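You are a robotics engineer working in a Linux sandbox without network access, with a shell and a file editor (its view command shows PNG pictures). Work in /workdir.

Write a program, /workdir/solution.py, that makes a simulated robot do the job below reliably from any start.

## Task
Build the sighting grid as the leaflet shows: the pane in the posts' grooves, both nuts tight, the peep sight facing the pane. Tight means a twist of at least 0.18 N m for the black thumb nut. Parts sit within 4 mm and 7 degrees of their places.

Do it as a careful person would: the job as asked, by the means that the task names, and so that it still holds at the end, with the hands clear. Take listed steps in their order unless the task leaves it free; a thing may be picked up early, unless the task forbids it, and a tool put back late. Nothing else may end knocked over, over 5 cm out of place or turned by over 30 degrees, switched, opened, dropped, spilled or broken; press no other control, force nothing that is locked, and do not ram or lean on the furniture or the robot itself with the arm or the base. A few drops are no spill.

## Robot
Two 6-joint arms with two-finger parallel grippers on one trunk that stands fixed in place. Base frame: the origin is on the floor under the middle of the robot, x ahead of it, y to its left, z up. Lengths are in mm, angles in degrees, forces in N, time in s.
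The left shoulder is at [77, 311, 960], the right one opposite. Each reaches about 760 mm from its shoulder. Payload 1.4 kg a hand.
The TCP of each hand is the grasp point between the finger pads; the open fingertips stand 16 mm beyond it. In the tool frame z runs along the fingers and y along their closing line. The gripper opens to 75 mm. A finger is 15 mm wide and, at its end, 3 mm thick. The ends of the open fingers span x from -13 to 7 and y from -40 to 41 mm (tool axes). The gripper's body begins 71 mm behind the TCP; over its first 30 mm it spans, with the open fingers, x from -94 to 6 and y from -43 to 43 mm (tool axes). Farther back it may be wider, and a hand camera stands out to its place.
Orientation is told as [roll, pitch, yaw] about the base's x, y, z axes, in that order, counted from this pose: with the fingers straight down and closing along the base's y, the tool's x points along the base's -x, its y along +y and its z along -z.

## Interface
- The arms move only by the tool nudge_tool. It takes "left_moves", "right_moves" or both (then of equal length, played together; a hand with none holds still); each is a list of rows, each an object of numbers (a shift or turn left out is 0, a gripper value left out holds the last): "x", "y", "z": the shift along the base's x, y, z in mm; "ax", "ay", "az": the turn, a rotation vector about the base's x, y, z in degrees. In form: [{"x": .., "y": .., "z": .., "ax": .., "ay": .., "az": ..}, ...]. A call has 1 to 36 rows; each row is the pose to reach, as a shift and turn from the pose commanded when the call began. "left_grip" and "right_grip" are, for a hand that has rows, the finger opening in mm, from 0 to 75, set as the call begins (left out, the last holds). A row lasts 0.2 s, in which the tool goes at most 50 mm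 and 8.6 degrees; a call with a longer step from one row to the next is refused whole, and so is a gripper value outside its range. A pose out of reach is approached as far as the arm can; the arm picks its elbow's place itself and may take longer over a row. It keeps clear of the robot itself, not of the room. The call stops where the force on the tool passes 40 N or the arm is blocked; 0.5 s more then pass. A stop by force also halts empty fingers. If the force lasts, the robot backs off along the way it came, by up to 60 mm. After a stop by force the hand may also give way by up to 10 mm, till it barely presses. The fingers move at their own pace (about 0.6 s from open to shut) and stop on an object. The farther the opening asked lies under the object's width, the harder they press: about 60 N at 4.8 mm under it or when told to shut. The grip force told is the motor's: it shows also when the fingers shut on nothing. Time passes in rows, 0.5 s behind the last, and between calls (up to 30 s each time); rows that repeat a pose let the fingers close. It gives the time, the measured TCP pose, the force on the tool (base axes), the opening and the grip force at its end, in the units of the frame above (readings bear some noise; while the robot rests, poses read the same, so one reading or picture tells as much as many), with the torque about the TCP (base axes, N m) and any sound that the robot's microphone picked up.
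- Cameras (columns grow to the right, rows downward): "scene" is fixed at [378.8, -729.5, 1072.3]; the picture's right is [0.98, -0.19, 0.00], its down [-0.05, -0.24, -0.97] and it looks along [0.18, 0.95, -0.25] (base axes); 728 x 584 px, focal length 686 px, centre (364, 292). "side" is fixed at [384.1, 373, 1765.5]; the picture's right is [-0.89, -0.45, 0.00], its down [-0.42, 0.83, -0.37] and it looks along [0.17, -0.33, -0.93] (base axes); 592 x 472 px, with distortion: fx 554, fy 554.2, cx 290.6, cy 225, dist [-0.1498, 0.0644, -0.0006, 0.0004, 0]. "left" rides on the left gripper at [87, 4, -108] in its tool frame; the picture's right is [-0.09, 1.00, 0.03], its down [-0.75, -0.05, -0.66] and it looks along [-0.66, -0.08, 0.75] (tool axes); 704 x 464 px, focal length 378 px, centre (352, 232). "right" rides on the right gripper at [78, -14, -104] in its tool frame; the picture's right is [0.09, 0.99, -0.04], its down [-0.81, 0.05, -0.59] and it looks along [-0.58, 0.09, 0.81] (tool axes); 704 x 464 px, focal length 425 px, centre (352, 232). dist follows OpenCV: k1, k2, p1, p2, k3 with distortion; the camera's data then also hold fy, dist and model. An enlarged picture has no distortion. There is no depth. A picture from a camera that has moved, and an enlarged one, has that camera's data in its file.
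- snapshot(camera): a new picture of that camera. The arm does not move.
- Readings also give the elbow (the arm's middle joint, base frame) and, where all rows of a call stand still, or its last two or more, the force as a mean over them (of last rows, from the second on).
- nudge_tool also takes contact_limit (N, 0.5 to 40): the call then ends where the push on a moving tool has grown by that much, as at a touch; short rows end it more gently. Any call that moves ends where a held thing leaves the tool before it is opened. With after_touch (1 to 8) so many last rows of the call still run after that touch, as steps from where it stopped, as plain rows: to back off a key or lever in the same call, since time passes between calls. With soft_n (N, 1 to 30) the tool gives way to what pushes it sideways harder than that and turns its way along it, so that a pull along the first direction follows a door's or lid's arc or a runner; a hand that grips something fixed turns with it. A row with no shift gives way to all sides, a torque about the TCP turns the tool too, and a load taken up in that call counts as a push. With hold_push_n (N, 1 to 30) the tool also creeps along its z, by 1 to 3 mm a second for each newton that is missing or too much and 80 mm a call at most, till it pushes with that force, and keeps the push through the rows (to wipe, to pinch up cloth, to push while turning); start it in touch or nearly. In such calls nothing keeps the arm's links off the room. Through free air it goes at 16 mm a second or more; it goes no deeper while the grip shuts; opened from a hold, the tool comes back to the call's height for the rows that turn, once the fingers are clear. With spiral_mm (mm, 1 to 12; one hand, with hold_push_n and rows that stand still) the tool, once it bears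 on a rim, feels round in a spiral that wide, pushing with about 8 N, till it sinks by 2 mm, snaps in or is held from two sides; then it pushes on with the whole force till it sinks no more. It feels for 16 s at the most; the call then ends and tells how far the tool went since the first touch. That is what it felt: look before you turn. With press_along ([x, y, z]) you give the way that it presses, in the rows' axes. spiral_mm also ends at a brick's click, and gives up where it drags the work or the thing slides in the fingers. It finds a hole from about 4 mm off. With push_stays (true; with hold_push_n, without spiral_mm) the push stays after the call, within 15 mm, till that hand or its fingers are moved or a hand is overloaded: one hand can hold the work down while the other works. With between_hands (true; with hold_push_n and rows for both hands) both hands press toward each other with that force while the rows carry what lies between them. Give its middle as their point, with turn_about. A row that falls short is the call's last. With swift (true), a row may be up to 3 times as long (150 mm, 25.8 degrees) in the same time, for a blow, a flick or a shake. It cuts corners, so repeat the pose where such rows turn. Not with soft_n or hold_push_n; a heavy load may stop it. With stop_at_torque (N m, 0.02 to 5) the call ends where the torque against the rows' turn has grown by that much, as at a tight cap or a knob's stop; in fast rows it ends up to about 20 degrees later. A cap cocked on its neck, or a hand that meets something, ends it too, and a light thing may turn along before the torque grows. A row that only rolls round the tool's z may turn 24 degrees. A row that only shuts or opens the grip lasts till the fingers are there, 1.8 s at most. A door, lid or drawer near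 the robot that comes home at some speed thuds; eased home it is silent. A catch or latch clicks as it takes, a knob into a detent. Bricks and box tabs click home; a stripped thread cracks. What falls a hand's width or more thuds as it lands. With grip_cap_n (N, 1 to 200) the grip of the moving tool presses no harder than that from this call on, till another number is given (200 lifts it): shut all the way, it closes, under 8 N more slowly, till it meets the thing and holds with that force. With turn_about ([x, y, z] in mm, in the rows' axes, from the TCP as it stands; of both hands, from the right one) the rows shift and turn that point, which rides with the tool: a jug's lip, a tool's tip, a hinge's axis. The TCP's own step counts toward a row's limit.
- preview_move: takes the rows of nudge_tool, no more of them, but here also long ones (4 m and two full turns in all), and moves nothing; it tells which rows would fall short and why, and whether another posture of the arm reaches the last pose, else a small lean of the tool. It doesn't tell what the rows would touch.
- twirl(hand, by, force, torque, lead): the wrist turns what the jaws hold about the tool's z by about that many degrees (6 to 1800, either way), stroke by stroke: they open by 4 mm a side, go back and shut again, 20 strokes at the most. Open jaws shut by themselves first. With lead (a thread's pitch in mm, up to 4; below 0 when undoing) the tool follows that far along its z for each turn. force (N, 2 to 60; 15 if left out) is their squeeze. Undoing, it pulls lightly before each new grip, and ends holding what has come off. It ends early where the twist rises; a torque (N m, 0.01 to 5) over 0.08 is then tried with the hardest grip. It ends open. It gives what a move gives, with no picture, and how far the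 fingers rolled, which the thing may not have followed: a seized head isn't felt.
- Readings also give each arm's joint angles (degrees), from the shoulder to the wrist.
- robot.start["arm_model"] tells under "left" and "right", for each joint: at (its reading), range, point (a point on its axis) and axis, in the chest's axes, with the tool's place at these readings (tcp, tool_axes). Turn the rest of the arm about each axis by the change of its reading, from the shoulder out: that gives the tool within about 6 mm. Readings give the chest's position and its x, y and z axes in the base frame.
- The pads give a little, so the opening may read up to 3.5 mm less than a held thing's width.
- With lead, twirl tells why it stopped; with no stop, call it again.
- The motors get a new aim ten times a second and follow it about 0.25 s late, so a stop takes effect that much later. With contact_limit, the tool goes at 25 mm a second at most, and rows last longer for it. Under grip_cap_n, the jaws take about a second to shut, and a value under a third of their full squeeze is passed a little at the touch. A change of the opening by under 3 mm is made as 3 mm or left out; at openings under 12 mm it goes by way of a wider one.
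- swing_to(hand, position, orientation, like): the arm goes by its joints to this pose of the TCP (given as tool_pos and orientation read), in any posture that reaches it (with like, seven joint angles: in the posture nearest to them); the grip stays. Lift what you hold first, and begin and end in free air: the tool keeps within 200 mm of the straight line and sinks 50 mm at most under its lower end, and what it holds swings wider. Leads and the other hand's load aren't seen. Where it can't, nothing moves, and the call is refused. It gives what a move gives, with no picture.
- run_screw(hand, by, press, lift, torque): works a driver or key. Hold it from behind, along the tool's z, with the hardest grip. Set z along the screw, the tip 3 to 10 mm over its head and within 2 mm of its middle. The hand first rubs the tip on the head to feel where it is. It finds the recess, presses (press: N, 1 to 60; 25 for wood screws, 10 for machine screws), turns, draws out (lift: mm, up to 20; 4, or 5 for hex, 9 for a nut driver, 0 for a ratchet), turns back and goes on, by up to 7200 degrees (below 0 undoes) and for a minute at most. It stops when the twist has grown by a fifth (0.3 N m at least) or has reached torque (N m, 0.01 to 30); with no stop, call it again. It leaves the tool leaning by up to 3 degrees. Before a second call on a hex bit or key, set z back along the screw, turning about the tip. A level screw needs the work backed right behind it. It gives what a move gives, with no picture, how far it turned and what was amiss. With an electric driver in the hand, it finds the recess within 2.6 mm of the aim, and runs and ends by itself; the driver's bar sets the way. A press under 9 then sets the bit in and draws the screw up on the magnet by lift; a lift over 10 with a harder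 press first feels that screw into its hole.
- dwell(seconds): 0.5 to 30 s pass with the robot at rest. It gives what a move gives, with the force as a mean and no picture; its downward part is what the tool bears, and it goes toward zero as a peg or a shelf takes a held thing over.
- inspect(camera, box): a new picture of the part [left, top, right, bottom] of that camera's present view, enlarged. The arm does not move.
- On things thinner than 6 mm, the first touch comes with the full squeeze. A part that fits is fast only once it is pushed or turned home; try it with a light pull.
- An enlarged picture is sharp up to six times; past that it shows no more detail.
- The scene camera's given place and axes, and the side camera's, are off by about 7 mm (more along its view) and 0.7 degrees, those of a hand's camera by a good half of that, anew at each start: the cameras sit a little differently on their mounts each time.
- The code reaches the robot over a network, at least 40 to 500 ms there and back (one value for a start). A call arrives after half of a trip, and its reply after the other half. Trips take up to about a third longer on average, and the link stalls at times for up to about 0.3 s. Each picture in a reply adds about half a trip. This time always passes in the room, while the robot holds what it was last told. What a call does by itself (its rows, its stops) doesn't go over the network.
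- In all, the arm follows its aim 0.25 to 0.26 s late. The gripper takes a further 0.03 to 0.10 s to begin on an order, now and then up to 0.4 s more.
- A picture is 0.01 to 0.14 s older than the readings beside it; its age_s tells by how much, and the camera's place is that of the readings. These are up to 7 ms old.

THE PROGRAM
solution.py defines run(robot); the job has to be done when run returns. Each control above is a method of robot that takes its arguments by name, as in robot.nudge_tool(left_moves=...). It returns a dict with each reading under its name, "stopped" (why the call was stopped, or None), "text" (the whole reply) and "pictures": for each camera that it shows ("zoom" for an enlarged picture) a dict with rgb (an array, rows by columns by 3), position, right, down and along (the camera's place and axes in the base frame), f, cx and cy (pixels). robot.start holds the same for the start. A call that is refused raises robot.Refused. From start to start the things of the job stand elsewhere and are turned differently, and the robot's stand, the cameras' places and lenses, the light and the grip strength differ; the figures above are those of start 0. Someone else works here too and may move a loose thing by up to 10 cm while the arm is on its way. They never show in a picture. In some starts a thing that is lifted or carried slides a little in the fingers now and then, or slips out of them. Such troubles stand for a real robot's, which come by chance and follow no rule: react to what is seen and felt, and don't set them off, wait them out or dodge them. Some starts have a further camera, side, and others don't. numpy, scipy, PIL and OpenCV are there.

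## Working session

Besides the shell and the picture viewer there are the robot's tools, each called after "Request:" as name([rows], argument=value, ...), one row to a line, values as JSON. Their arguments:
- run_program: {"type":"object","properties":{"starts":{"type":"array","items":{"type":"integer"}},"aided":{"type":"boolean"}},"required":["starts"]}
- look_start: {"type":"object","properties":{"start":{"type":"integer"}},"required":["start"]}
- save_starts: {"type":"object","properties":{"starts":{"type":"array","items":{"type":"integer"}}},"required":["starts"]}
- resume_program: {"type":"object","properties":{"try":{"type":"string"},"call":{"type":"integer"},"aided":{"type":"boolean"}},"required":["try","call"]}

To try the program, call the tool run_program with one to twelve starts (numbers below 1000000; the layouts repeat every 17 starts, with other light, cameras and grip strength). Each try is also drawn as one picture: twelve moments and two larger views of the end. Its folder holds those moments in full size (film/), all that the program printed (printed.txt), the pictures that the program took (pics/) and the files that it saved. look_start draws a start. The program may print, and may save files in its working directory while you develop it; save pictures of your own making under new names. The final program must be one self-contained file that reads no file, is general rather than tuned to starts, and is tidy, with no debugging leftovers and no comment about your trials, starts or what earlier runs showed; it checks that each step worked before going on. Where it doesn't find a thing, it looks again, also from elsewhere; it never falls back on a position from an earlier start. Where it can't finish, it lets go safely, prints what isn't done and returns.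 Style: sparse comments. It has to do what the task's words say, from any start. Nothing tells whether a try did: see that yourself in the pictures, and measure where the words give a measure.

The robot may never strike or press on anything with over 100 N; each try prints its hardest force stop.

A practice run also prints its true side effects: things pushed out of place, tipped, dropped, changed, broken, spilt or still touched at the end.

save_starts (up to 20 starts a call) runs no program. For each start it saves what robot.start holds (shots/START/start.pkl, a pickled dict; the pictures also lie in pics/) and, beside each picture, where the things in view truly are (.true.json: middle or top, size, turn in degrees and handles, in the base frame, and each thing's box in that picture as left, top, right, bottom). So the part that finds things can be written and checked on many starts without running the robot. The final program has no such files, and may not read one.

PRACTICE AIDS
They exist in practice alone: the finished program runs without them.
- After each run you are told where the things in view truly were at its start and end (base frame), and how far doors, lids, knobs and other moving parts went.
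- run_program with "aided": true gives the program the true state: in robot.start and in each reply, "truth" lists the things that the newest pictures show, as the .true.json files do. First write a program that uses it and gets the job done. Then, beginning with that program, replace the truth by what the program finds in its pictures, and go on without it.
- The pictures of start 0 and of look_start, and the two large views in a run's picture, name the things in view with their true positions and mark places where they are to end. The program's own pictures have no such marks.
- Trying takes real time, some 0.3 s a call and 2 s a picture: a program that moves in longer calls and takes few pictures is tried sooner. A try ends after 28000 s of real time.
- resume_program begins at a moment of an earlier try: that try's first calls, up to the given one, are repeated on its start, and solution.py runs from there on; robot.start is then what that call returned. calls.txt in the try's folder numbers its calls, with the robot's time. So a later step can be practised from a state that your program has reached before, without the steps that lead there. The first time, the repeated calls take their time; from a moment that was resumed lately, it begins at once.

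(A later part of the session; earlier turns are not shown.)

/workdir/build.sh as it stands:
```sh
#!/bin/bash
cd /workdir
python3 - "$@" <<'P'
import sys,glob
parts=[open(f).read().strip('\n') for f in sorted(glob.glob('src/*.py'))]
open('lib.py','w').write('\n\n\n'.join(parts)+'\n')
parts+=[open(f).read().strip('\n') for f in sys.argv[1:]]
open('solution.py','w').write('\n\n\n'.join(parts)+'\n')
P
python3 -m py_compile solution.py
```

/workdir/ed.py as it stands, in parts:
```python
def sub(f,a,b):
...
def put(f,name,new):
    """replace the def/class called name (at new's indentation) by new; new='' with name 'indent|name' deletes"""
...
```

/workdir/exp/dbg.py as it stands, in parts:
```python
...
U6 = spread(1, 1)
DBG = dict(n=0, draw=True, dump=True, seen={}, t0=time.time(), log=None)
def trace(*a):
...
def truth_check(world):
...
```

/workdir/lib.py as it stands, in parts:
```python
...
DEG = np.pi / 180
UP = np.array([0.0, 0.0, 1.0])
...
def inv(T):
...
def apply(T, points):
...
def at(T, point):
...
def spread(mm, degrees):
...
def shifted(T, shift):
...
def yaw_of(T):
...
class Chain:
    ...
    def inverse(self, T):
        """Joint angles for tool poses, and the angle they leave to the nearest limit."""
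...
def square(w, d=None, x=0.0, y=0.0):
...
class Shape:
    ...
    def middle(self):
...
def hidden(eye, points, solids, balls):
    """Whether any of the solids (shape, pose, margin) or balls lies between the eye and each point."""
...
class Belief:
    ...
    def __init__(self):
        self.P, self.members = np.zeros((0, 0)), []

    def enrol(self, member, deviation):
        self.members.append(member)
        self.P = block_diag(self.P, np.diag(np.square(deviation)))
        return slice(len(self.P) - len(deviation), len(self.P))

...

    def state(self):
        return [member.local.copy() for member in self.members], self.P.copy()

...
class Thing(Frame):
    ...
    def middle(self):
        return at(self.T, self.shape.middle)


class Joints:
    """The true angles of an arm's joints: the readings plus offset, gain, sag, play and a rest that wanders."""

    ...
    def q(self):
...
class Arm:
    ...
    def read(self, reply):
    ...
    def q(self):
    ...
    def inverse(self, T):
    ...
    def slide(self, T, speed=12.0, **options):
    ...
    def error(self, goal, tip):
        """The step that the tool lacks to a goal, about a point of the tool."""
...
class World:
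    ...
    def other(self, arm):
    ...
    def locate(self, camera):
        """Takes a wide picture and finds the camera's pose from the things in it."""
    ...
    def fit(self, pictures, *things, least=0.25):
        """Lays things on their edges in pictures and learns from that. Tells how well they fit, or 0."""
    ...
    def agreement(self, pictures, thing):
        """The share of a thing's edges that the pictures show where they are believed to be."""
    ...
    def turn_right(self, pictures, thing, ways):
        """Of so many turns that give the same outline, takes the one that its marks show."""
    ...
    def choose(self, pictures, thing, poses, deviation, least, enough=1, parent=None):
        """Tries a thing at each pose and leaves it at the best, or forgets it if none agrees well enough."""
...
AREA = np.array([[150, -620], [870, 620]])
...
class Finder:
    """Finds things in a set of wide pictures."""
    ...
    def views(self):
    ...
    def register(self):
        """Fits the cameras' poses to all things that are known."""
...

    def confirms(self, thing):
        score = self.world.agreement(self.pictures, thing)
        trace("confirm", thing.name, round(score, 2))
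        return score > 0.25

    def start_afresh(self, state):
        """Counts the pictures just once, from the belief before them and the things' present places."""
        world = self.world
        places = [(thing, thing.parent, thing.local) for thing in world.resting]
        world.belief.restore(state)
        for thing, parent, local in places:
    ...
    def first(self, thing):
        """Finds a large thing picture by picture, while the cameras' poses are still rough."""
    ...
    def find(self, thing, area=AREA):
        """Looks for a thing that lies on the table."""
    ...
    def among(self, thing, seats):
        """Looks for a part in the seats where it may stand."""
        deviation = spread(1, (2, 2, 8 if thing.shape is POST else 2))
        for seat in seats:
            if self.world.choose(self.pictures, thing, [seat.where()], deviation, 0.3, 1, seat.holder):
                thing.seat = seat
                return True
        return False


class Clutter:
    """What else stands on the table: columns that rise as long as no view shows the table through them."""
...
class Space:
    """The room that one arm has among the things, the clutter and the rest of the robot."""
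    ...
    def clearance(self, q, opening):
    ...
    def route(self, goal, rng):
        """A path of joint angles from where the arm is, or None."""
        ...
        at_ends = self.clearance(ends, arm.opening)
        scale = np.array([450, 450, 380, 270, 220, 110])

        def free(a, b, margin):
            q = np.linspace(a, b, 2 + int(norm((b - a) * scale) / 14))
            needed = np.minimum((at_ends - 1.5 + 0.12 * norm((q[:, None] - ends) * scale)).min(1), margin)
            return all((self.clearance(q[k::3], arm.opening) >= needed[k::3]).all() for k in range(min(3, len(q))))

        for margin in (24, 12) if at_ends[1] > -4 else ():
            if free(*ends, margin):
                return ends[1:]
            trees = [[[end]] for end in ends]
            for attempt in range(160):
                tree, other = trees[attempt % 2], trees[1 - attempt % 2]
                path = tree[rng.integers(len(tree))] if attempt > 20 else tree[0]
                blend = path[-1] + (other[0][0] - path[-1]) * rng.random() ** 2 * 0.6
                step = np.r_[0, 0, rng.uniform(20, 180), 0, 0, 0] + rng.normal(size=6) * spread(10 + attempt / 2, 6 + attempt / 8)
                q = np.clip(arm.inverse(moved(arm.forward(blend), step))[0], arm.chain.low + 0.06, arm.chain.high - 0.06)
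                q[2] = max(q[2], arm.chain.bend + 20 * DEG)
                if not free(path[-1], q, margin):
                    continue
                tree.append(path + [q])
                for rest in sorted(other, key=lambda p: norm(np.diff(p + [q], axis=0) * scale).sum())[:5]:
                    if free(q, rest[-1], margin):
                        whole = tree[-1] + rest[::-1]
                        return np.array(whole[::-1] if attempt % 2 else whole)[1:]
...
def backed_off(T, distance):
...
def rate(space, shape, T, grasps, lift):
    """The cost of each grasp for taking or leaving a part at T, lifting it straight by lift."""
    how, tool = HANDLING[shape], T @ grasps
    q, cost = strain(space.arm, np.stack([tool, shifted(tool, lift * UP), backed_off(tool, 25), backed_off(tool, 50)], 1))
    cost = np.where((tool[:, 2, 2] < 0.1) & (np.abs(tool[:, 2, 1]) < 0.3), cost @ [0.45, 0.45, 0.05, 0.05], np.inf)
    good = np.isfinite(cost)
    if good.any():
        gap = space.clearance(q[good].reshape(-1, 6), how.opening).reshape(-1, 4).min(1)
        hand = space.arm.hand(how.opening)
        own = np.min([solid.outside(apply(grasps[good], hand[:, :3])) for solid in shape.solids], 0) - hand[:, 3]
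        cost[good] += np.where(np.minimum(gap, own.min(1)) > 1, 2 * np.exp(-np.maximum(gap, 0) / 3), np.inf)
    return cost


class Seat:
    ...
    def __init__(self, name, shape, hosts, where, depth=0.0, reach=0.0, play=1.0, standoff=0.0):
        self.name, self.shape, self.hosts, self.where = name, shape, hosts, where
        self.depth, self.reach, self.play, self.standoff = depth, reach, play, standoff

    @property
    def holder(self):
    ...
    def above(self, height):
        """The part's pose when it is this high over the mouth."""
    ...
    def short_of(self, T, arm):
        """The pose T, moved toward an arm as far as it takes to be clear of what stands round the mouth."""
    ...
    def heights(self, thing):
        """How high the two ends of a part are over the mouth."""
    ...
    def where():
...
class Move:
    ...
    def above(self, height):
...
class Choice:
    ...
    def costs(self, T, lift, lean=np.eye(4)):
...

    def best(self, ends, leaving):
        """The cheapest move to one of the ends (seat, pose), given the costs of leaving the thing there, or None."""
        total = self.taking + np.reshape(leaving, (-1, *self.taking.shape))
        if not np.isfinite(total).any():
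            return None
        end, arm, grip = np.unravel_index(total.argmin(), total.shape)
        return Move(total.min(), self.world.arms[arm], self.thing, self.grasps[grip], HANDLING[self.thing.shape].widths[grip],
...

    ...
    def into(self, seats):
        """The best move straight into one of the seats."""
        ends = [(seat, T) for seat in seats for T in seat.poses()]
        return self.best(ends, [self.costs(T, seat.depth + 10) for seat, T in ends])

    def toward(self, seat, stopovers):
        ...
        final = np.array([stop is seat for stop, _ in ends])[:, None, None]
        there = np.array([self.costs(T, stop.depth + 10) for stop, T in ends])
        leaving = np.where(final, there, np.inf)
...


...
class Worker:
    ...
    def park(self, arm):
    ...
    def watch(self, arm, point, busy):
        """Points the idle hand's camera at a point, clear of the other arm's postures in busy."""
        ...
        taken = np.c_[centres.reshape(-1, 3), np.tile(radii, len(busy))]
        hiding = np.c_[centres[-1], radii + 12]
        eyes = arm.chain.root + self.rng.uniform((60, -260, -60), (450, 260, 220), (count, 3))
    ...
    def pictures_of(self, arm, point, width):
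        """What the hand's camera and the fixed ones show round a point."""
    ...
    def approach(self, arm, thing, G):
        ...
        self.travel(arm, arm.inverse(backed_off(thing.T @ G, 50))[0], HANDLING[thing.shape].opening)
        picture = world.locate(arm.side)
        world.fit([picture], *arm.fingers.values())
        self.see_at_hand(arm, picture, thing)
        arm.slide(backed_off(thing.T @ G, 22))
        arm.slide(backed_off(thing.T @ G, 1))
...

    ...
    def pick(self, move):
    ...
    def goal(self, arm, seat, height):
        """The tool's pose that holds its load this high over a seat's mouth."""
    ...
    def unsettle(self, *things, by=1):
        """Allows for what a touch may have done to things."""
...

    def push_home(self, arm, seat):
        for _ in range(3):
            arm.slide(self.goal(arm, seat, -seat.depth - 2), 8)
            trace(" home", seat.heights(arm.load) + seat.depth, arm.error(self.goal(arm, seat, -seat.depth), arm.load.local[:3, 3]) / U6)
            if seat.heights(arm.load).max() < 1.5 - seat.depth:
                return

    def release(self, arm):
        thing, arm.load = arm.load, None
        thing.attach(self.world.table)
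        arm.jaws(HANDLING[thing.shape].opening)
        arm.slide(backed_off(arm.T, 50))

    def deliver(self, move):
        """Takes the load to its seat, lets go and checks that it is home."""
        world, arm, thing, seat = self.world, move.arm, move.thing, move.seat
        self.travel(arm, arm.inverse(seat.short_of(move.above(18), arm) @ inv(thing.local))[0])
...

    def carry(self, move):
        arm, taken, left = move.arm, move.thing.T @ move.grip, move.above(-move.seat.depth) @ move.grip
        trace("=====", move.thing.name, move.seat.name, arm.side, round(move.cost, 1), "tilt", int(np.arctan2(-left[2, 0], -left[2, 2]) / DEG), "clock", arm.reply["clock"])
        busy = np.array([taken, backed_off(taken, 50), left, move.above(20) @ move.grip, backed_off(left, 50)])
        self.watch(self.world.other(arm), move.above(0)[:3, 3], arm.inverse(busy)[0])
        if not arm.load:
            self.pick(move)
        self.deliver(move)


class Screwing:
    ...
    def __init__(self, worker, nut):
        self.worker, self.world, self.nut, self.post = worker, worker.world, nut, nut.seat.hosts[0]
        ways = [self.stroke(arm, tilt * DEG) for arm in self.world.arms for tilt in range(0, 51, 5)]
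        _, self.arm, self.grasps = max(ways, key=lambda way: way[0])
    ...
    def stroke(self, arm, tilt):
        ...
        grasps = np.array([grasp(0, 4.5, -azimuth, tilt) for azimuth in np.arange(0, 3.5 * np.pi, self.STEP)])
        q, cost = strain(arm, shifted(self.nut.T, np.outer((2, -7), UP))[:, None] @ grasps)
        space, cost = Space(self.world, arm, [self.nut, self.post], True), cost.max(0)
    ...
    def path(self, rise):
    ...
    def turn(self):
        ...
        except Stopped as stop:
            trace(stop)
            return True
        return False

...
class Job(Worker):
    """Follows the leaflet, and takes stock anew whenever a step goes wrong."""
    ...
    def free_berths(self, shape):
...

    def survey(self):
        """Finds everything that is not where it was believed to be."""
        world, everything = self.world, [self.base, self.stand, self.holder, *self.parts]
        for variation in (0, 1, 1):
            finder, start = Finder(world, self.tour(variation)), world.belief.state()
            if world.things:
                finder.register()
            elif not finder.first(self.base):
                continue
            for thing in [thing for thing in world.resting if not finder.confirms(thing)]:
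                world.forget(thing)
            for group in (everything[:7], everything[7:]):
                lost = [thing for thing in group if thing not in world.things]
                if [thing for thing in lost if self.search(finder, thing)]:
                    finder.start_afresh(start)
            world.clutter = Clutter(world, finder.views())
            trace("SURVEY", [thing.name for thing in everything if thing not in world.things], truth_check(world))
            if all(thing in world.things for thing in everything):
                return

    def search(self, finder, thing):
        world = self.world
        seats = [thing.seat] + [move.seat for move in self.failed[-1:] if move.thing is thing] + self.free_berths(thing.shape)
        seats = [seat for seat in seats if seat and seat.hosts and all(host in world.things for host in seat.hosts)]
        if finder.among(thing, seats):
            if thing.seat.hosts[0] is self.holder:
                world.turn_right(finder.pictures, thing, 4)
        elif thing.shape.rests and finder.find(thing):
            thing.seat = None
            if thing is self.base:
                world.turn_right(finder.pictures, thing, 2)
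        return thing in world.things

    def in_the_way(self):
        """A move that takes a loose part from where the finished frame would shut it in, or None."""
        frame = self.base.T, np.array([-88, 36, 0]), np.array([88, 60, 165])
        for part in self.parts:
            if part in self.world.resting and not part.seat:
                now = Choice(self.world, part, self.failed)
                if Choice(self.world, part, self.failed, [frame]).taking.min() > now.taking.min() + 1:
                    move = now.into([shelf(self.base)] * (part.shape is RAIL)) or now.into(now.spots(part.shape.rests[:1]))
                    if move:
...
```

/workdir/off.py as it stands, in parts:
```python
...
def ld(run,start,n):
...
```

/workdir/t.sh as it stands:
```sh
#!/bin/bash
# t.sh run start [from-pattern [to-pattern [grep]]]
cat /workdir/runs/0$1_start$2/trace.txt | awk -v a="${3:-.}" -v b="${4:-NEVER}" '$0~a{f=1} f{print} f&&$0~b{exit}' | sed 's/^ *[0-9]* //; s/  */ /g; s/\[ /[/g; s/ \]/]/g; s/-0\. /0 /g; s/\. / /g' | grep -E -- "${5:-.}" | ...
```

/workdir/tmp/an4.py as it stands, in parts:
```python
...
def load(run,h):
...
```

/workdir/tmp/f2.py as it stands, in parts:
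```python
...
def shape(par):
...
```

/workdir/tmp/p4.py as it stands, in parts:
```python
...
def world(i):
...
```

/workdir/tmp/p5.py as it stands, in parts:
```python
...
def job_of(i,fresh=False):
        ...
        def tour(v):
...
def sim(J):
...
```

```bash
cd /workdir && export OMP_NUM_THREADS=1 OPENBLAS_NUM_THREADS=1; ./t.sh 33 6 'SETBACK the right' 'RESULT' | grep -v 'fit' | head -40;  python3 - <<'E'
from off import *
DBG['draw']=False
w,J=ld(33,6,'free1'); a=w.arms[1]; m=J.failed[-1]
print(a.q/DEG, a.T[:3,3])
T=m.seat.short_of(m.above(18),a)@inv(m.thing.local); q,room=a.inverse(T); print(q/DEG,room/DEG,T[:3,3])
S=Space(w,a); print(S.clearance(np.array([a.q,q]),a.opening))
print(S.clearance(np.linspace(a.q,q,30),a.opening).round())
for k in range(5):
    t=time.time(); r=S.route(q,w.rng); print(None if r is None else len(r), time.time()-t)
for t in w.things: print(t.name,t.middle.round(),round(yaw_of(t.T)/DEG))
E
```

```text
SETBACK the right arm finds no free way
FREE 1 clock 269.3
confirm base 0.52
confirm pane holder 0.62
confirm post holder 0.64
confirm post 0.55
confirm post 0.54
confirm rail 0.67
confirm nut 0.63
confirm nut 0.57
confirm stem 0.56
confirm peep sight 0.49
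SURVEY [] base 2/0 0 0 1 2 1 6 2 3 3 1 2
STEP 4 clock 318.1
===== pane in the grooves right 1.5 tilt 74 clock 291.8
 load 0.5 0.6
 load 0.5 0.56
 aim 5.651582207123445 [2.15 0.66 2.29 0.51 -0.84 0.21] doubt [0.14 0.07 0.08 0.06 0.06 0.11]
 load 0.5 0.61
 aim 2.326470669393641 [-0.18 -0.83 -0.77 0.12 -0.14 -0.03] doubt [0.13 0.06 0.07 0.05 0.06 0.1]
 load 0.5 0.61
 aim 0.709839516581787 [0.15 -0.18 0.14 0.28 -0.21 -0.04] doubt [0.12 0.06 0.07 0.05 0.05 0.1]
 lower [2.76 3.15] [-0.3 -0.3 -2.95 0.21 0.1 -0.04]
 lower [-3.43 -2.35] [1.29 -1.17 2.89 0.35 -0.49 -0.18]
 entered [-9.66 -9.08]
 load 0.5 0.58
 seen [-9.31 -8.79] [-0.88 -0.31 -9.05 -0.22 0.07 -0.44]
 home [10.19 8.22] [-0.32 -3.06 -9.21 -0.76 0.5 -0.83]
 home [10.2 8.22] [-0.34 -3.16 -9.21 -0.76 0.52 -0.84]
 home [10.21 8.12] [-0.34 -3.09 -9.17 -0.8 0.55 -0.78]
guess pane [600 -11 819.] 0 -106 0.61
RESULT pane [-1.06 1.22 0.54 0.07 0.34 -0.23] [0.56 0.62]
[59.61 67.88 49.08  7.46 59.68 32.16] [505.06 179.5  878.38]
[ 15.4   33.51  87.18  -2.52 -54.96 -22.46] 33.037087099587794 [564.52 -36.02 992.85]
[11.18 22.93]
[ 11.   8.   6.   3.  -9. -17. -20. -16.  -9.   0.   1.   4.   9.  17.  27.  28.  22.  17.  13.   8.   6.   2.   2.   0.   1.   1.   3.   6.  13.  23.]
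5 0.7668418884277344
None 1.5060441493988037
4 0.6083788871765137
None 1.533858060836792
None 1.1812596321105957
base [553.   2. 753.] -107
pane holder [540. 180. 754.] 85
post holder [ 485. -244.  752.] 66
post [579. -83. 826.] 73
post [621.  59. 825.] -107
pane [538. 178. 831.] 175
rail [427. -59. 749.] 79
nut [319. -96. 750.] -7
nut [ 316. -237.  750.] 6
stem [331. 116. 768.] -19
peep sight [513. 259. 764.] 47
```

```bash
cd /workdir && export OMP_NUM_THREADS=1 OPENBLAS_NUM_THREADS=1; python3 - <<'E'
from off import *
DBG['draw']=False
ims=[]
for st,names in ((5,('step6','step7')),(6,('step1','step8'))):
  for n in names:
    w,J=ld(33,st,n); c=w.clutter
    h=(c.gap<0).sum(2)*8; im=cv2.applyColorMap(np.uint8(np.clip(h,0,255)),cv2.COLORMAP_JET); im[h==0]=255
    im=cv2.resize(im,None,fx=4,fy=4,interpolation=cv2.INTER_NEAREST)
    for t in w.things:
        P=(apply(t.T,t.shape.corners)[:,:2]-AREA[0])/8*4+2
        cv2.polylines(im,[cv2.convexHull(np.int32(P[:,::-1]))],True,(0,0,0))
    ims.append(im[::-1,::-1])
cv2.imwrite('tmp/a.png',np.vstack([np.hstack(ims[:2]),np.hstack(ims[2:])]))
E
```

```text
(no output)
```

View /workdir/tmp/a.png

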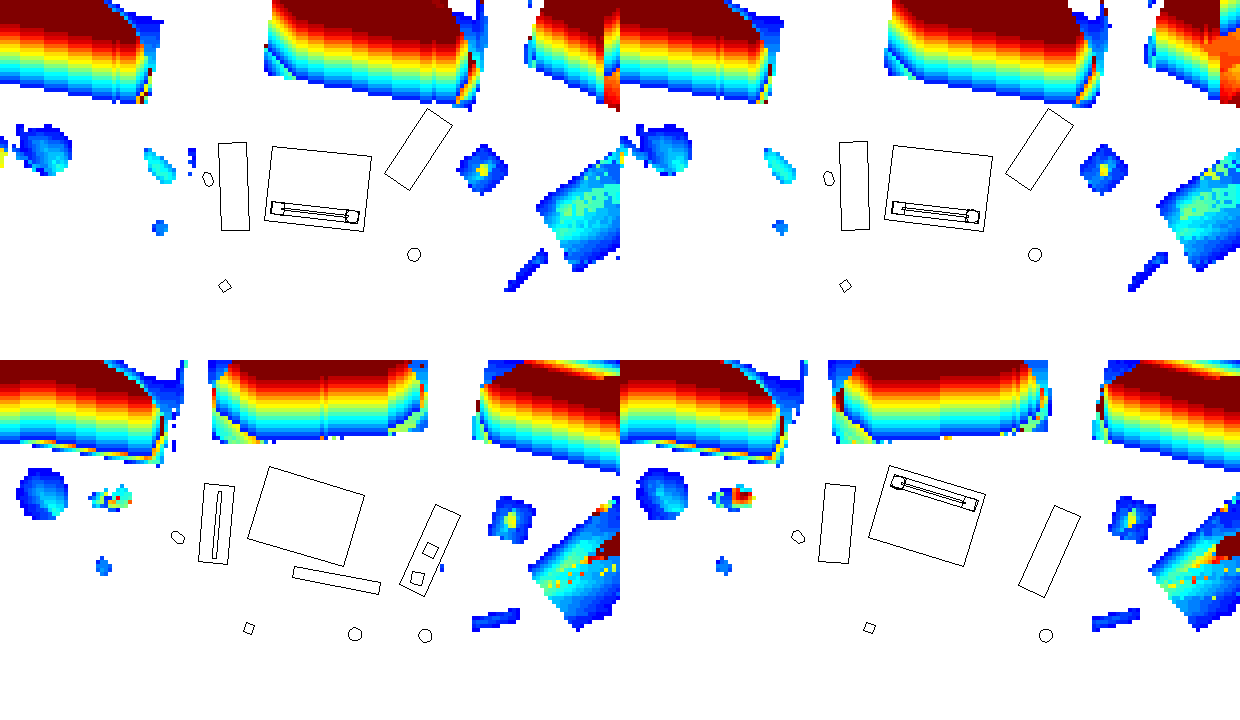

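```bash
cd /workdir && python3 - <<'E'
from ed import *
sub('85','shifted(self.nut.T, np.outer((2, -7), UP))','shifted(self.nut.T, np.outer((2, -self.gap), UP))')
sub('85','range(0, 51, 5)','range(0, 61, 5)')
sub('85','''            trace(stop)
            return True
''','''            return "torque" in str(stop)
''')
sub('70','for margin in (24, 12) if','for margin in (24, 14, 8, 5) if')
sub('70','''                path = tree[rng.integers(len(tree))] if attempt > 20 else tree[0]
                blend = path[-1] + (other[0][0] - path[-1]) * rng.random() ** 2 * 0.6
                step = np.r_[0, 0, rng.uniform(20, 180), 0, 0, 0] + rng.normal(size=6) * spread(10 + attempt / 2, 6 + attempt / 8)
''','''                path, daring = tree[rng.integers(len(tree))], min(attempt / 30, 1) * rng.random() * 2
                blend = path[-1] + (other[0][0] - path[-1]) * rng.random() ** 2 * 0.5 * daring
                step = rng.normal(size=6) * daring * spread(10 + attempt / 3, 6 + attempt / 10)
                step[2] += rng.uniform(20, 180 / len(path))
''')
sub('70','''        gap = space.clearance(q[good].reshape(-1, 6), how.opening).reshape(-1, 4).min(1)
''','''        gap = np.minimum(space.clearance(q[good][:, :2].reshape(-1, 6), how.widths[0]).reshape(-1, 2).min(1),
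                         space.clearance(q[good][:, [0, 2, 3]].reshape(-1, 6), how.opening).reshape(-1, 3).min(1))
''')
E
export OMP_NUM_THREADS=1 OPENBLAS_NUM_THREADS=1; ./build.sh exp/dbg.py; (cat tmp/p5.py; cat <<'E'
w,J=ld(33,6,'free1'); a=w.arms[1]; m=J.failed[-1]
T=m.seat.short_of(m.above(18),a)@inv(m.thing.local); q,room=a.inverse(T)
S=Space(w,a)
for k in range(8):
    t=time.time(); r=S.route(q,w.rng); print(None if r is None else len(r), round(time.time()-t,1),end='; ')
print(); print(S.clearance(a.inverse(m.above(-m.seat.depth)@inv(m.thing.local))[0][None],3), Space(w,a,[m.thing]).clearance(a.inverse(np.array([m.above(h-m.seat.depth) for h in (0,5,10,15)])@inv(m.thing.local))[0],3))
for i in range(17):
    J=job_of(i); s=sim(J); print(i,s)
E
) | python3 -
```

```text
4 3.5; 6 3.8; 7 1.7; None 4.8; 6 1.5; Traceback (most recent call last):
  File "<stdin>", line 32, in <module>
  File "<string>", line 1388, in route
  File "numpy/random/_generator.pyx", line 1098, in numpy.random._generator.Generator.uniform
  File "numpy/random/_common.pyx", line 635, in numpy.random._common.cont
  File "numpy/random/_common.pyx", line 433, in numpy.random._common.check_constraint
ValueError: high - low < 0
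```

```bash
cd /workdir && export OMP_NUM_THREADS=1 OPENBLAS_NUM_THREADS=1; (cat tmp/p5.py; cat <<'E'
w,J=ld(33,6,'free1'); a=w.arms[1]; m=J.failed[-1]
T=m.seat.short_of(m.above(18),a)@inv(m.thing.local); q,room=a.inverse(T)
S=Space(w,a); S2=Space(w,a,alone=True)
print(S.clearance(a.inverse(m.above(-m.seat.depth)@inv(m.thing.local))[0][None],3), Space(w,a,[m.thing]).clearance(a.inverse(np.array([m.above(h-m.seat.depth) for h in (0,5,10,15)])@inv(m.thing.local))[0],3))
Q,r=a.inverse(shifted(a.T,np.outer(np.arange(0,200,20),UP))); print(r/DEG,S.clearance(Q,3),S2.clearance(Q,3))
for k in (3,5,7): P=np.linspace(Q[k],q,20); print(S.clearance(P,3).round(),S2.clearance(P,3).round())
print(w.arms[0].T[:3,3],w.arms[0].q/DEG)
t=time.time(); [S.clearance(P[:1],3) for _ in range(100)]; print(time.time()-t)
t=time.time(); [S.clearance(P,3) for _ in range(100)]; print(time.time()-t)
E
) | python3 -
```

```text
[-6.] [-6.   -3.31  1.69  5.57]
[ 23.33  21.63  19.19  15.84  11.21   4.28 -12.38 -15.41 -18.77 -22.48] [ 11.18  31.18  19.76   6.56  -5.54 -20.44 -31.73 -37.83 -35.47 -48.56] [11.18 31.18 48.   48.   48.   48.   48.   48.   48.   48.  ]
[  7. -13. -32. -51. -42. -34. -37. -24.  -6.  14.  26.  18.  11.   6.   2.   0.   2.   3.  10.  23.] [48. 48. 48. 48. 48. 48. 47. 44. 42. 36. 26. 18. 11.  6.  2.  0.  2.  3. 10. 23.]
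[-20. -35. -46. -43. -49. -47. -50. -29.  -8.  13.  27.  17.  11.   4.   0.   0.   0.   4.  11.  23.] [48. 48. 48. 48. 48. 48. 48. 47. 44. 37. 27. 17. 11.  4.  0.  0.  0.  4. 11. 23.]
[-38. -60. -62. -54. -46. -49. -41. -23.  -6.  13.  27.  18.   9.   4.   0.   0.   1.   6.  12.  23.] [48. 48. 48. 48. 48. 48. 48. 48. 46. 37. 27. 18.  9.  4.  0.  0.  1.  6. 12. 23.]
[ 418.19  112.58 1118.4 ] [-17.05  23.49  50.15  78.43  18.35 -23.87]
0.08412909507751465
0.3823971748352051
```

```bash
cd /workdir && python3 - <<'E'
from ed import *
sub('70','rng.uniform(20, 180 / len(path))','rng.uniform(20, 180) / len(path)')
put('80','carry','''
    def carry(self, move):
        trace("=====", move.thing.name, move.seat.name, move.arm.side, round(move.cost, 1), "tilt", int(np.arctan2(*-(move.above(0) @ move.grip)[2, [0, 2]]) / DEG), "clock", max(a.reply["clock"] for a in self.world.arms))
        self.park(self.world.other(move.arm))
        if not move.arm.load:
            self.pick(move)
        self.deliver(move)
''')
sub('80','''        picture = world.locate(arm.side)
        try:
            if seat.depth:
''','''        left = move.above(-seat.depth) @ inv(thing.local)
        if seat.depth:
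            self.watch(world.other(arm), move.above(0)[:3, 3], [arm.q, *arm.inverse(np.array([backed_off(left, 50), left]))[0]])
        picture = world.locate(arm.side)
        try:
            if seat.depth:
''')
sub('80','hiding = np.c_[centres[-1], radii + 12]','hiding = np.c_[centres[0] - 12 * UP, radii + 6]')
E
grep -n "hiding" src/80*; export OMP_NUM_THREADS=1 OPENBLAS_NUM_THREADS=1; ./build.sh exp/dbg.py; (cat tmp/p5.py; cat <<'E'
w,J=ld(33,6,'free1'); a=w.arms[1]; m=J.failed[-1]
T=m.seat.short_of(m.above(18),a)@inv(m.thing.local); q,room=a.inverse(T)
S=Space(w,a,alone=True)
for k in range(8):
    t=time.time(); r=S.route(q,w.rng); print(None if r is None else len(r), round(time.time()-t,1),end='; ')
print()
for i in range(17):
    J=job_of(i); s=sim(J); print(i,s)
E
) | python3 -
```

```text
34:        hiding = np.c_[centres[0] - 12 * UP, radii + 6]
51:            cost[i] += 4 * behind_balls(T[i, :3, 3], point[None], hiding)[0]
4 0.1; 3 0.1; 4 0.1; 3 0.1; 4 0.1; 3 0.1; 5 0.1; 3 0.1; 
0 post 2.8l82 ***the part that goes in socket 2 is not within reach
1 post 0.4l35 post 0.5l45 pane 0.5r40 rail 0.8r40 nut 0.6l50 Sl30/145 nut 0.6r35 Sr10/205 stem 0.4l30 peep 1.1r45
2 post 0.3l50 post 0.5r30 pane 0.4l40 rail 0.9r45 nut 0.6l45 Sl10/220 nut 0.6r40 Sr20/150 stem 0.4l30 peep 1.1r45
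3 post 0.4l35 post 0.2l45 pane 0.3l30 rail 2.8l10L nut 0.5l45 Sl0/235 ***the part that goes on stud 2 is not within reach
4 post 2.0r75 post 0.5r55 ***the part that goes in the grooves is not within reach
5 post 0.6l45 post 0.3l40 pane 0.5r40 rail 0.7r40 nut 0.5r40 Sr5/225 nut 0.6l45 Sl10/170 stem 1.0r45 peep 4.8l30
6 post 0.8l75 post 0.4r50 ***the part that goes in the grooves is not within reach
7 post 0.8l-19 post 0.4r55 pane 0.6r45 rail 0.8l30 nut 0.5l45 Sl5/225 nut 0.5r50 Sr10/200 stem 2.3r55 peep 1.0l30
8 peep> 1.0l40 post 0.3l25 post 0.4l40 pane 1.0l50 rail 0.7l35 nut 0.5l50 Sl0/230 nut 0.6l50 Sl40/145 stem 0.6l25 peep 0.9l35
9 post 0.3l60 post 0.4r45 pane 0.5r40 rail 0.7r45 nut 0.7r45 Sr40/110 nut 0.6r40 Sr5/225 stem 0.8r45 peep 1.6l50
10 peep> 1.2r40 post 0.6r55 post 0.6r35 pane 1.9l60 rail 1.0r45 nut 0.6l45 Sl35/130 nut 0.6r40 Sr35/145 stem 0.4l40 peep 1.0r35
11 nut> 2.3l45 post 0.3l45 post 0.4r70 ***the part that goes in the grooves is not within reach
12 rail 3.5r20L post 0.3r45 post 0.3r30 pane 0.7l45 rail 0.8r35 nut 0.5l45 Sl20/145 nut 0.9r45 Sr5/225 stem 0.4r35 peep 1.1l15
13 nut> 1.1l40 post 0.4l40 post 0.8r70 pane 1.5r60 rail 1.4r50 nut 0.6l45 Sl50/135 nut 0.6r50 Sr50/135 stem 0.5l45 peep 1.0l35
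14 post> 3.2l40 post 0.5l45 post 0.4r45 pane 3.7r45 rail 1.0l50 nut 0.6l50 Sl35/130 nut 0.5r50 Sr55/115 stem 0.5l40 peep 1.4l35
15 post 0.4l35 post 0.9l40 pane 1.9l60 rail 0.9l40 nut 0.5l50 Sl10/200 nut 0.6l50 Sl45/110 stem> 6.5l30 stem 1.3l55 peep 1.3l30
16 post 0.2r30 post 0.3r35 pane 0.3r40 rail 0.5r35 nut 0.5r25 Sr0/235 nut 0.6r30 Sr5/225 stem 0.6r40 peep 1.6r5
```

```bash
cd /workdir && python3 - <<'E'
from ed import *
sub('78','''    def best(self, ends, leaving):''','''    def leaving(self, seat, T):
        """The costs of leaving the thing in a seat. In a deep one it may slide down the last bit by itself."""
        return np.min([self.costs(shifted(T, slack * UP), seat.depth + 10 - slack) + slack / 15 for slack in {0, seat.slack}], 0)

    def best(self, ends, leaving):''')
sub('78','[self.costs(T, seat.depth + 10) for seat, T in ends]','[self.leaving(*end) for end in ends]')
sub('78','np.array([self.costs(T, stop.depth + 10) for stop, T in ends])','np.array([self.leaving(*end) for end in ends])')
sub('75','''        self.depth, self.reach, self.play, self.standoff = depth, reach, play, standoff
''','''        self.depth, self.reach, self.play, self.standoff = depth, reach, play, standoff
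        self.slack = 20 if depth > 100 else 0
''')
put('80','push_home','''
    def push_home(self, arm, seat):
        """Lowers the load to the bottom of its seat, or as far as the hand has room."""
        space = Space(self.world, arm, [arm.load], True)
        for height in np.arange(-2, seat.slack, 3) - seat.depth:
            if space.clearance(arm.inverse(self.goal(arm, seat, height))[0][None], arm.opening)[0] > 0:
                break
        for _ in range(3):
            arm.slide(self.goal(arm, seat, height), 8)
            trace(" home", seat.heights(arm.load) + seat.depth, arm.error(self.goal(arm, seat, height), arm.load.local[:3, 3]) / U6)
            if seat.heights(arm.load).max() < height + 3.5:
                return
''')
put('90','survey','''
    def survey(self):
        """Finds everything that is not where it was believed to be."""
        world, everything = self.world, [self.base, self.stand, self.holder, *self.parts]
        for variation in (0, 1, 1):
            finder, start = Finder(world, self.tour(variation)), world.belief.state()
            if world.things:
                self.unsettle(*(thing for thing in world.resting if thing.parent is world.table), by=2)
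                finder.register()
            elif not finder.first(self.base):
                continue
            for group in (everything[:7], everything[7:]):
                if [thing for thing in group if not finder.confirms(thing) and self.search(finder, thing)]:
                    finder.start_afresh(start)
            world.clutter = Clutter(world, finder.views())
            trace("SURVEY", [thing.name for thing in everything if thing not in world.things], truth_check(world))
            if all(thing in world.things for thing in everything):
                return
''')
put('90','search','''
    def search(self, finder, thing):
        """Looks for a thing in the seats where it may be, then on the table. What it holds goes with it."""
        world = self.world
        riders = [other for other in world.things if other.rests_on(thing)]
        world.forget(thing, *riders)
        seats = [thing.seat] + [move.seat for move in self.failed[-1:] if move.thing is thing] + self.free_berths(thing.shape)
        seats = [seat for seat in seats if seat and seat.hosts and all(host in world.things for host in seat.hosts)]
        if finder.among(thing, seats):
            if thing.seat.hosts[0] is self.holder:
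                world.turn_right(finder.pictures, thing, 4)
        elif thing.shape.rests and finder.find(thing):
            thing.seat = None
            if thing is self.base:
                world.turn_right(finder.pictures, thing, 2)
        else:
            return False
        if not thing.shape.berths:
            world.things += riders
        return True
''')
put('60','forget','''
    def forget(self, *things):
        self.things = [thing for thing in self.things if thing not in things]
''')
sub('40','''        return at(self.T, self.shape.middle)
''','''        return at(self.T, self.shape.middle)

    def rests_on(self, other):
        return self.parent is other or isinstance(self.parent, Thing) and self.parent.rests_on(other)
''')
put('65','confirms','''
    def confirms(self, thing):
        """Whether a thing is where it is believed to be. A part in a seat may be mostly hidden."""
        world = self.world
        if thing not in world.resting:
            return thing in world.things
        score = world.agreement(self.pictures, thing)
        trace("confirm", thing.name, round(score, 2))
        return score > (0.12 if thing.seat and not thing.parent.shape.berths else 0.25)
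''')
E
export OMP_NUM_THREADS=1 OPENBLAS_NUM_THREADS=1; ./build.sh exp/dbg.py; (cat tmp/p5.py; cat <<'E'
for i in (4,6,11,14):
    J=job_of(i,True); s=sim(J); print(i,s)
E
) | python3 -; for s in 1 2 5 6 7 12 14; do ./t.sh 33 $s . NEVER '^confirm' | awk '{printf "%s %s ", substr($2,1,2), $NF}' | sed 's/ba /\nba /g' | grep -E 'po' | head -4; echo; done
```

```text
4 11 base 1/0 0 1 1 1 1 1 1 1 1 1 1
4 post 2.0r75 post 0.5r55 pane 3.1r65 rail 3.3r50 nut 0.8r50 Sl60/85 nut 0.6r50 Sr45/130 stem 0.5r40 peep 1.1r30
6 11 base 2/0 0 1 2 2 2 2 1 2 2 1 2
6 post 0.8l75 post 0.4r50 pane 3.6r75 rail 4.1r45L nut 0.9l50 Sl60/90 nut 0.8r45 Sr50/115 stem 0.5r50 peep 1.3l50
11 11 base 4/0 0 2 2 1 2 2 3 1 3 3 2
11 nut> 2.2r50 post 0.3l45 post 0.4r70 pane 3.3l80 rail 1.2l50 nut 0.6l50 Sl45/130 nut 0.6r50 Sr55/125 stem 1.2l25 peep 1.1l50
14 11 base 2/0 0 1 2 1 2 2 1 1 1 2 2
14 post> 3.2l40 post 0.5l45 post 0.4r45 pane 3.4r50 rail 1.0l50 nut 0.6l50 Sl35/130 nut 0.5r50 Sr55/115 stem 0.5l40 peep 1.4l35
ba 0.63 pa 0.65 po 0.6 po 0.63 po 0.48 pa 0.64 ra 0.63 nu 0.0 nu 0.62 st 0.55 pe 0.58 
ba 0.61 pa 0.65 po 0.56 po 0.55 po 0.51 pa 0.58 ra 0.61 nu 0.56 st 0.56 pe 0.59 nu 0.64 
ba 0.09 pa 0.67 po 0.6 po 0.12 po 0.51 pa 0.14 ra 0.1 nu 0.5 st 0.59 pe 0.57 nu 0.64 

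ba 0.63 pa 0.71 po 0.7 po 0.52 po 0.55 pa 0.6 ra 0.64 nu 0.62 nu 0.0 st 0.55 pe 0.61 
ba 0.6 pa 0.7 po 0.68 po 0.55 po 0.57 pa 0.52 ra 0.62 nu 0.57 st 0.57 pe 0.61 nu 0.58 
ba 0.23 pa 0.52 po 0.34 po 0.19 po 0.36 pa 0.32 ra 0.27 nu 0.15 st 0.38 pe 0.38 nu 0.49 pa 0.57 po 0.5 po 0.19 pa 0.2 ra 0.08 st 0.53 pe 0.51 nu 0.46 pa 0.63 po 0.45 st 0.48 pe 0.57 nu 0.55 
ba 0.43 po 0.28 nu 0.51 

ba 0.62 pa 0.59 po 0.68 po 0.52 po 0.54 pa 0.6 ra 0.43 nu 0.71 nu 0.64 st 0.54 pe 0.57 
ba 0.65 pa 0.61 po 0.66 po 0.53 po 0.68 pa 0.46 ra 0.58 nu 0.71 nu 0.69 st 0.55 pe 0.56 
ba 0.63 pa 0.61 po 0.66 po 0.53 po 0.68 pa 0.65 ra 0.57 nu 0.69 nu 0.66 st 0.58 pe 0.56 

ba 0.52 pa 0.62 po 0.64 po 0.55 po 0.54 ra 0.67 nu 0.63 nu 0.57 st 0.56 pe 0.49 
ba 0.52 pa 0.68 po 0.65 po 0.57 po 0.52 pa 0.61 ra 0.59 nu 0.55 nu 0.65 st 0.57 pe 0.53 
ba 0.52 pa 0.66 po 0.66 po 0.59 po 0.56 pa 0.64 ra 0.57 nu 0.52 nu 0.66 st 0.57 pe 0.55 

ba 0.59 pa 0.62 po 0.75 po 0.67 po 0.58 pa 0.48 ra 0.53 nu 0.49 nu 0.69 st 0.49 pe 0.58 
ba 0.61 pa 0.65 po 0.73 po 0.67 po 0.46 pa 0.46 ra 0.59 nu 0.47 nu 0.66 st 0.55 pe 0.6 
ba 0.59 pa 0.63 po 0.7 po 0.63 po 0.5 pa 0.46 ra 0.59 nu 0.47 nu 0.68 st 0.53 pe 0.58 

ba 0.05 pa 0.08 po 0.65 po 0.06 po 0.19 pa 0.1 ra 0.09 nu 0.53 nu 0.72 st 0.63 pe 0.55 po 0.69 nu 0.6 nu 0.7 st 0.53 pe 0.55 
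ba 0.63 pa 0.66 po 0.52 po 0.65 ra 0.57 po 0.64 nu 0.47 nu 0.7 st 0.61 pe 0.56 
ba 0.65 pa 0.62 po 0.6 po 0.56 ra 0.5 pa 0.5 po 0.62 nu 0.51 nu 0.72 st 0.64 pe 0.51 
ba 0.64 pa 0.36 po 0.61 po 0.53 ra 0.48 pa 0.59 

ba 0.6 pa 0.7 po 0.66 po 0.52 po 0.65 pa 0.37 ra 0.55 nu 0.7 nu 0.58 st 0.63 pe 0.62 
ba 0.04 pa 0.59 po 0.05 po 0.06 po 0.42 pa 0.09 ra 0.09 nu 0.6 nu 0.56 st 0.09 pe 0.53 pa 0.66 po 0.24 nu 0.57 nu 0.59 pe 0.58 
ba 0.54 po 0.59 po 0.46 ra 0.63 st 0.54 pa 0.66 nu 0.62 nu 0.53 pe 0.52 
ba 0.58 po 0.62 po 0.63 ra 0.63 st 0.55 po 0.56 pa 0.35 
```

```bash
cd /workdir && python3 - <<'E'
from ed import *
put('65','confirms','''
    def confirms(self, thing):
        """Whether a thing is in a hand, or is seen where it is believed to be."""
        world = self.world
        if thing not in world.resting:
            return thing in world.things
        score = world.agreement(self.pictures, thing)
        trace("confirm", thing.name, round(score, 2))
        return score > 0.27
''')
sub('40','''        self.P, self.members = np.zeros((0, 0)), []
''','''        self.P, self.prior, self.members = np.zeros((0, 0)), np.zeros(0), []
''')
sub('40','''        self.P = block_diag(self.P, np.diag(np.square(deviation)))
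''','''        self.P, self.prior = block_diag(self.P, np.diag(np.square(deviation))), np.r_[self.prior, deviation]
''')
sub('40','''    def state(self):''','''    def unlearn(self, share):
        """Brings back a share of the doubt that there was at the outset."""
        self.P += np.diag((share * self.prior) ** 2)

    def state(self):''')
sub('90','''            finder, start = Finder(world, self.tour(variation)), world.belief.state()
            if world.things:
                self.unsettle(*(thing for thing in world.resting if thing.parent is world.table), by=2)
''','''            if world.things:
                world.belief.unlearn(0.1 + 0.2 * variation)
                self.unsettle(*world.resting, by=2)
            finder, start = Finder(world, self.tour(variation)), world.belief.state()
            if world.things:
''')
E
cat > tmp/p6.py <<'E'
import re
def resurvey(run,st,n,log=False):
    w,J=ld(run,st,'free%d'%n); L=open('runs/%03d_start%d/trace.txt'%(run,st)).read().split('FREE %d '%n)[1].split('SURVEY')[0]
    for k in re.findall(r' fit (\d+) ',L):
        w2,pics,_=ld(run,st,int(k))
        if len(pics)>5: break
    if not hasattr(w.belief,'prior'): w.belief.prior=Job(survey(1)[0]).world.belief.prior
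    for a,b in zip(w.arms,w2.arms): a.stance=b.stance
    J.tour=lambda v:pics
    DBG['log']=sys.stdout if log else open('tmp/log.txt','w'); J.survey(); DBG['log']=open('/dev/null','w')
    print(run,st,n,' '.join('%s %.2f'%(t.name[:2],w.agreement(pics,t)) for t in w.things),len(w.things),[t.seat.name for t in J.parts if t.seat])
    return J
E
export OMP_NUM_THREADS=1 OPENBLAS_NUM_THREADS=1; ./build.sh exp/dbg.py; (cat tmp/p5.py tmp/p6.py; cat <<'E'
for st,n in ((1,3),(2,3),(12,1),(14,2)):
    resurvey(33,st,n); print(os.popen("grep -E 'confirm|SURVEY' tmp/log.txt | awk '{printf \"%s %s \", substr($3,1,2), $NF}'").read())
E
) | python3 -
```

```text
33 1 3 ba 0.64 pa 0.70 po 0.68 po 0.60 po 0.58 pa 0.79 ra 0.70 nu 0.52 st 0.58 pe 0.60 nu 0.66 11 ['in socket 2', 'in socket 1', 'in the grooves', 'on the posts', 'on stud 1']
ba 0.64 pa 0.7 po 0.68 po 0.6 po 0.58 pa 0.79 ra 0.7 nu 0.66 nu 0.52 st 0.58 pe 0.6 [] [] 
33 2 3 ba 0.64 pa 0.71 po 0.74 po 0.64 po 0.62 pa 0.70 ra 0.65 nu 0.60 st 0.56 pe 0.63 nu 0.60 11 ['in socket 1', 'in socket 2', 'in the grooves', 'on the posts', 'on stud 1']
ba 0.64 pa 0.71 po 0.74 po 0.64 po 0.62 pa 0.7 ra 0.65 nu 0.6 nu 0.6 st 0.56 pe 0.63 [] [] 
33 12 1 po 0.76 nu 0.73 st 0.64 pe 0.59 ba 0.70 po 0.70 pa 0.49 ra 0.57 pa 0.74 po 0.70 nu 0.56 11 ['in socket 2', 'in socket 1', 'in the grooves', 'on the posts', 'on stud 1']
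ba 0.05 pa 0.08 po 0.75 po 0.51 po 0.23 pa 0.29 ra 0.49 nu 0.56 nu 0.73 st 0.64 pe 0.59 [] [] 
33 14 2 pa 0.80 nu 0.71 pe 0.62 po 0.66 st 0.58 ba 0.63 po 0.69 po 0.66 pa 0.55 ra 0.64 10 ['in socket 2', 'in socket 1', 'in the grooves', 'on the posts', 'on stud 1']
ba 0.03 pa 0.69 po 0.06 nu 0.65 st 0.08 pe 0.61 [' 'nut'] pa 0.75 po 0.62 nu 0.7 st 0.54 pe 0.62 [' 'nut'] ba 0.57 pa 0.75 po 0.62 po 0.32 nu 0.71 st 0.58 pe 0.62 [' ['nut'] 
```

```bash
cd /workdir && python3 - <<'E'
from ed import *
sub('65','''        for seat in seats:
            if self.world.choose(self.pictures, thing, [seat.where()], deviation, 0.3, 1, seat.holder):
''','''        for seat in seats:
            poses = [seat.where()] + [thing.T] * (seat is thing.seat)
            if self.world.choose(self.pictures, thing, poses, deviation, 0.3, 1, seat.holder):
''')
sub('85','''                    arm.slide(backed_off(arm.T, 50))
                    return
''','''                    arm.slide(backed_off(arm.T, 50))
                    worker.unsettle(self.post.parent, by=4)
                    self.world.fit(worker.pictures_of(arm, self.post.middle, 350), *self.world.resting)
                    return
''')
E
./build.sh exp/dbg.py; rm -rf runs/0{0,1,2}*/dump runs/032*/dump
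```

```text
(no output)
```

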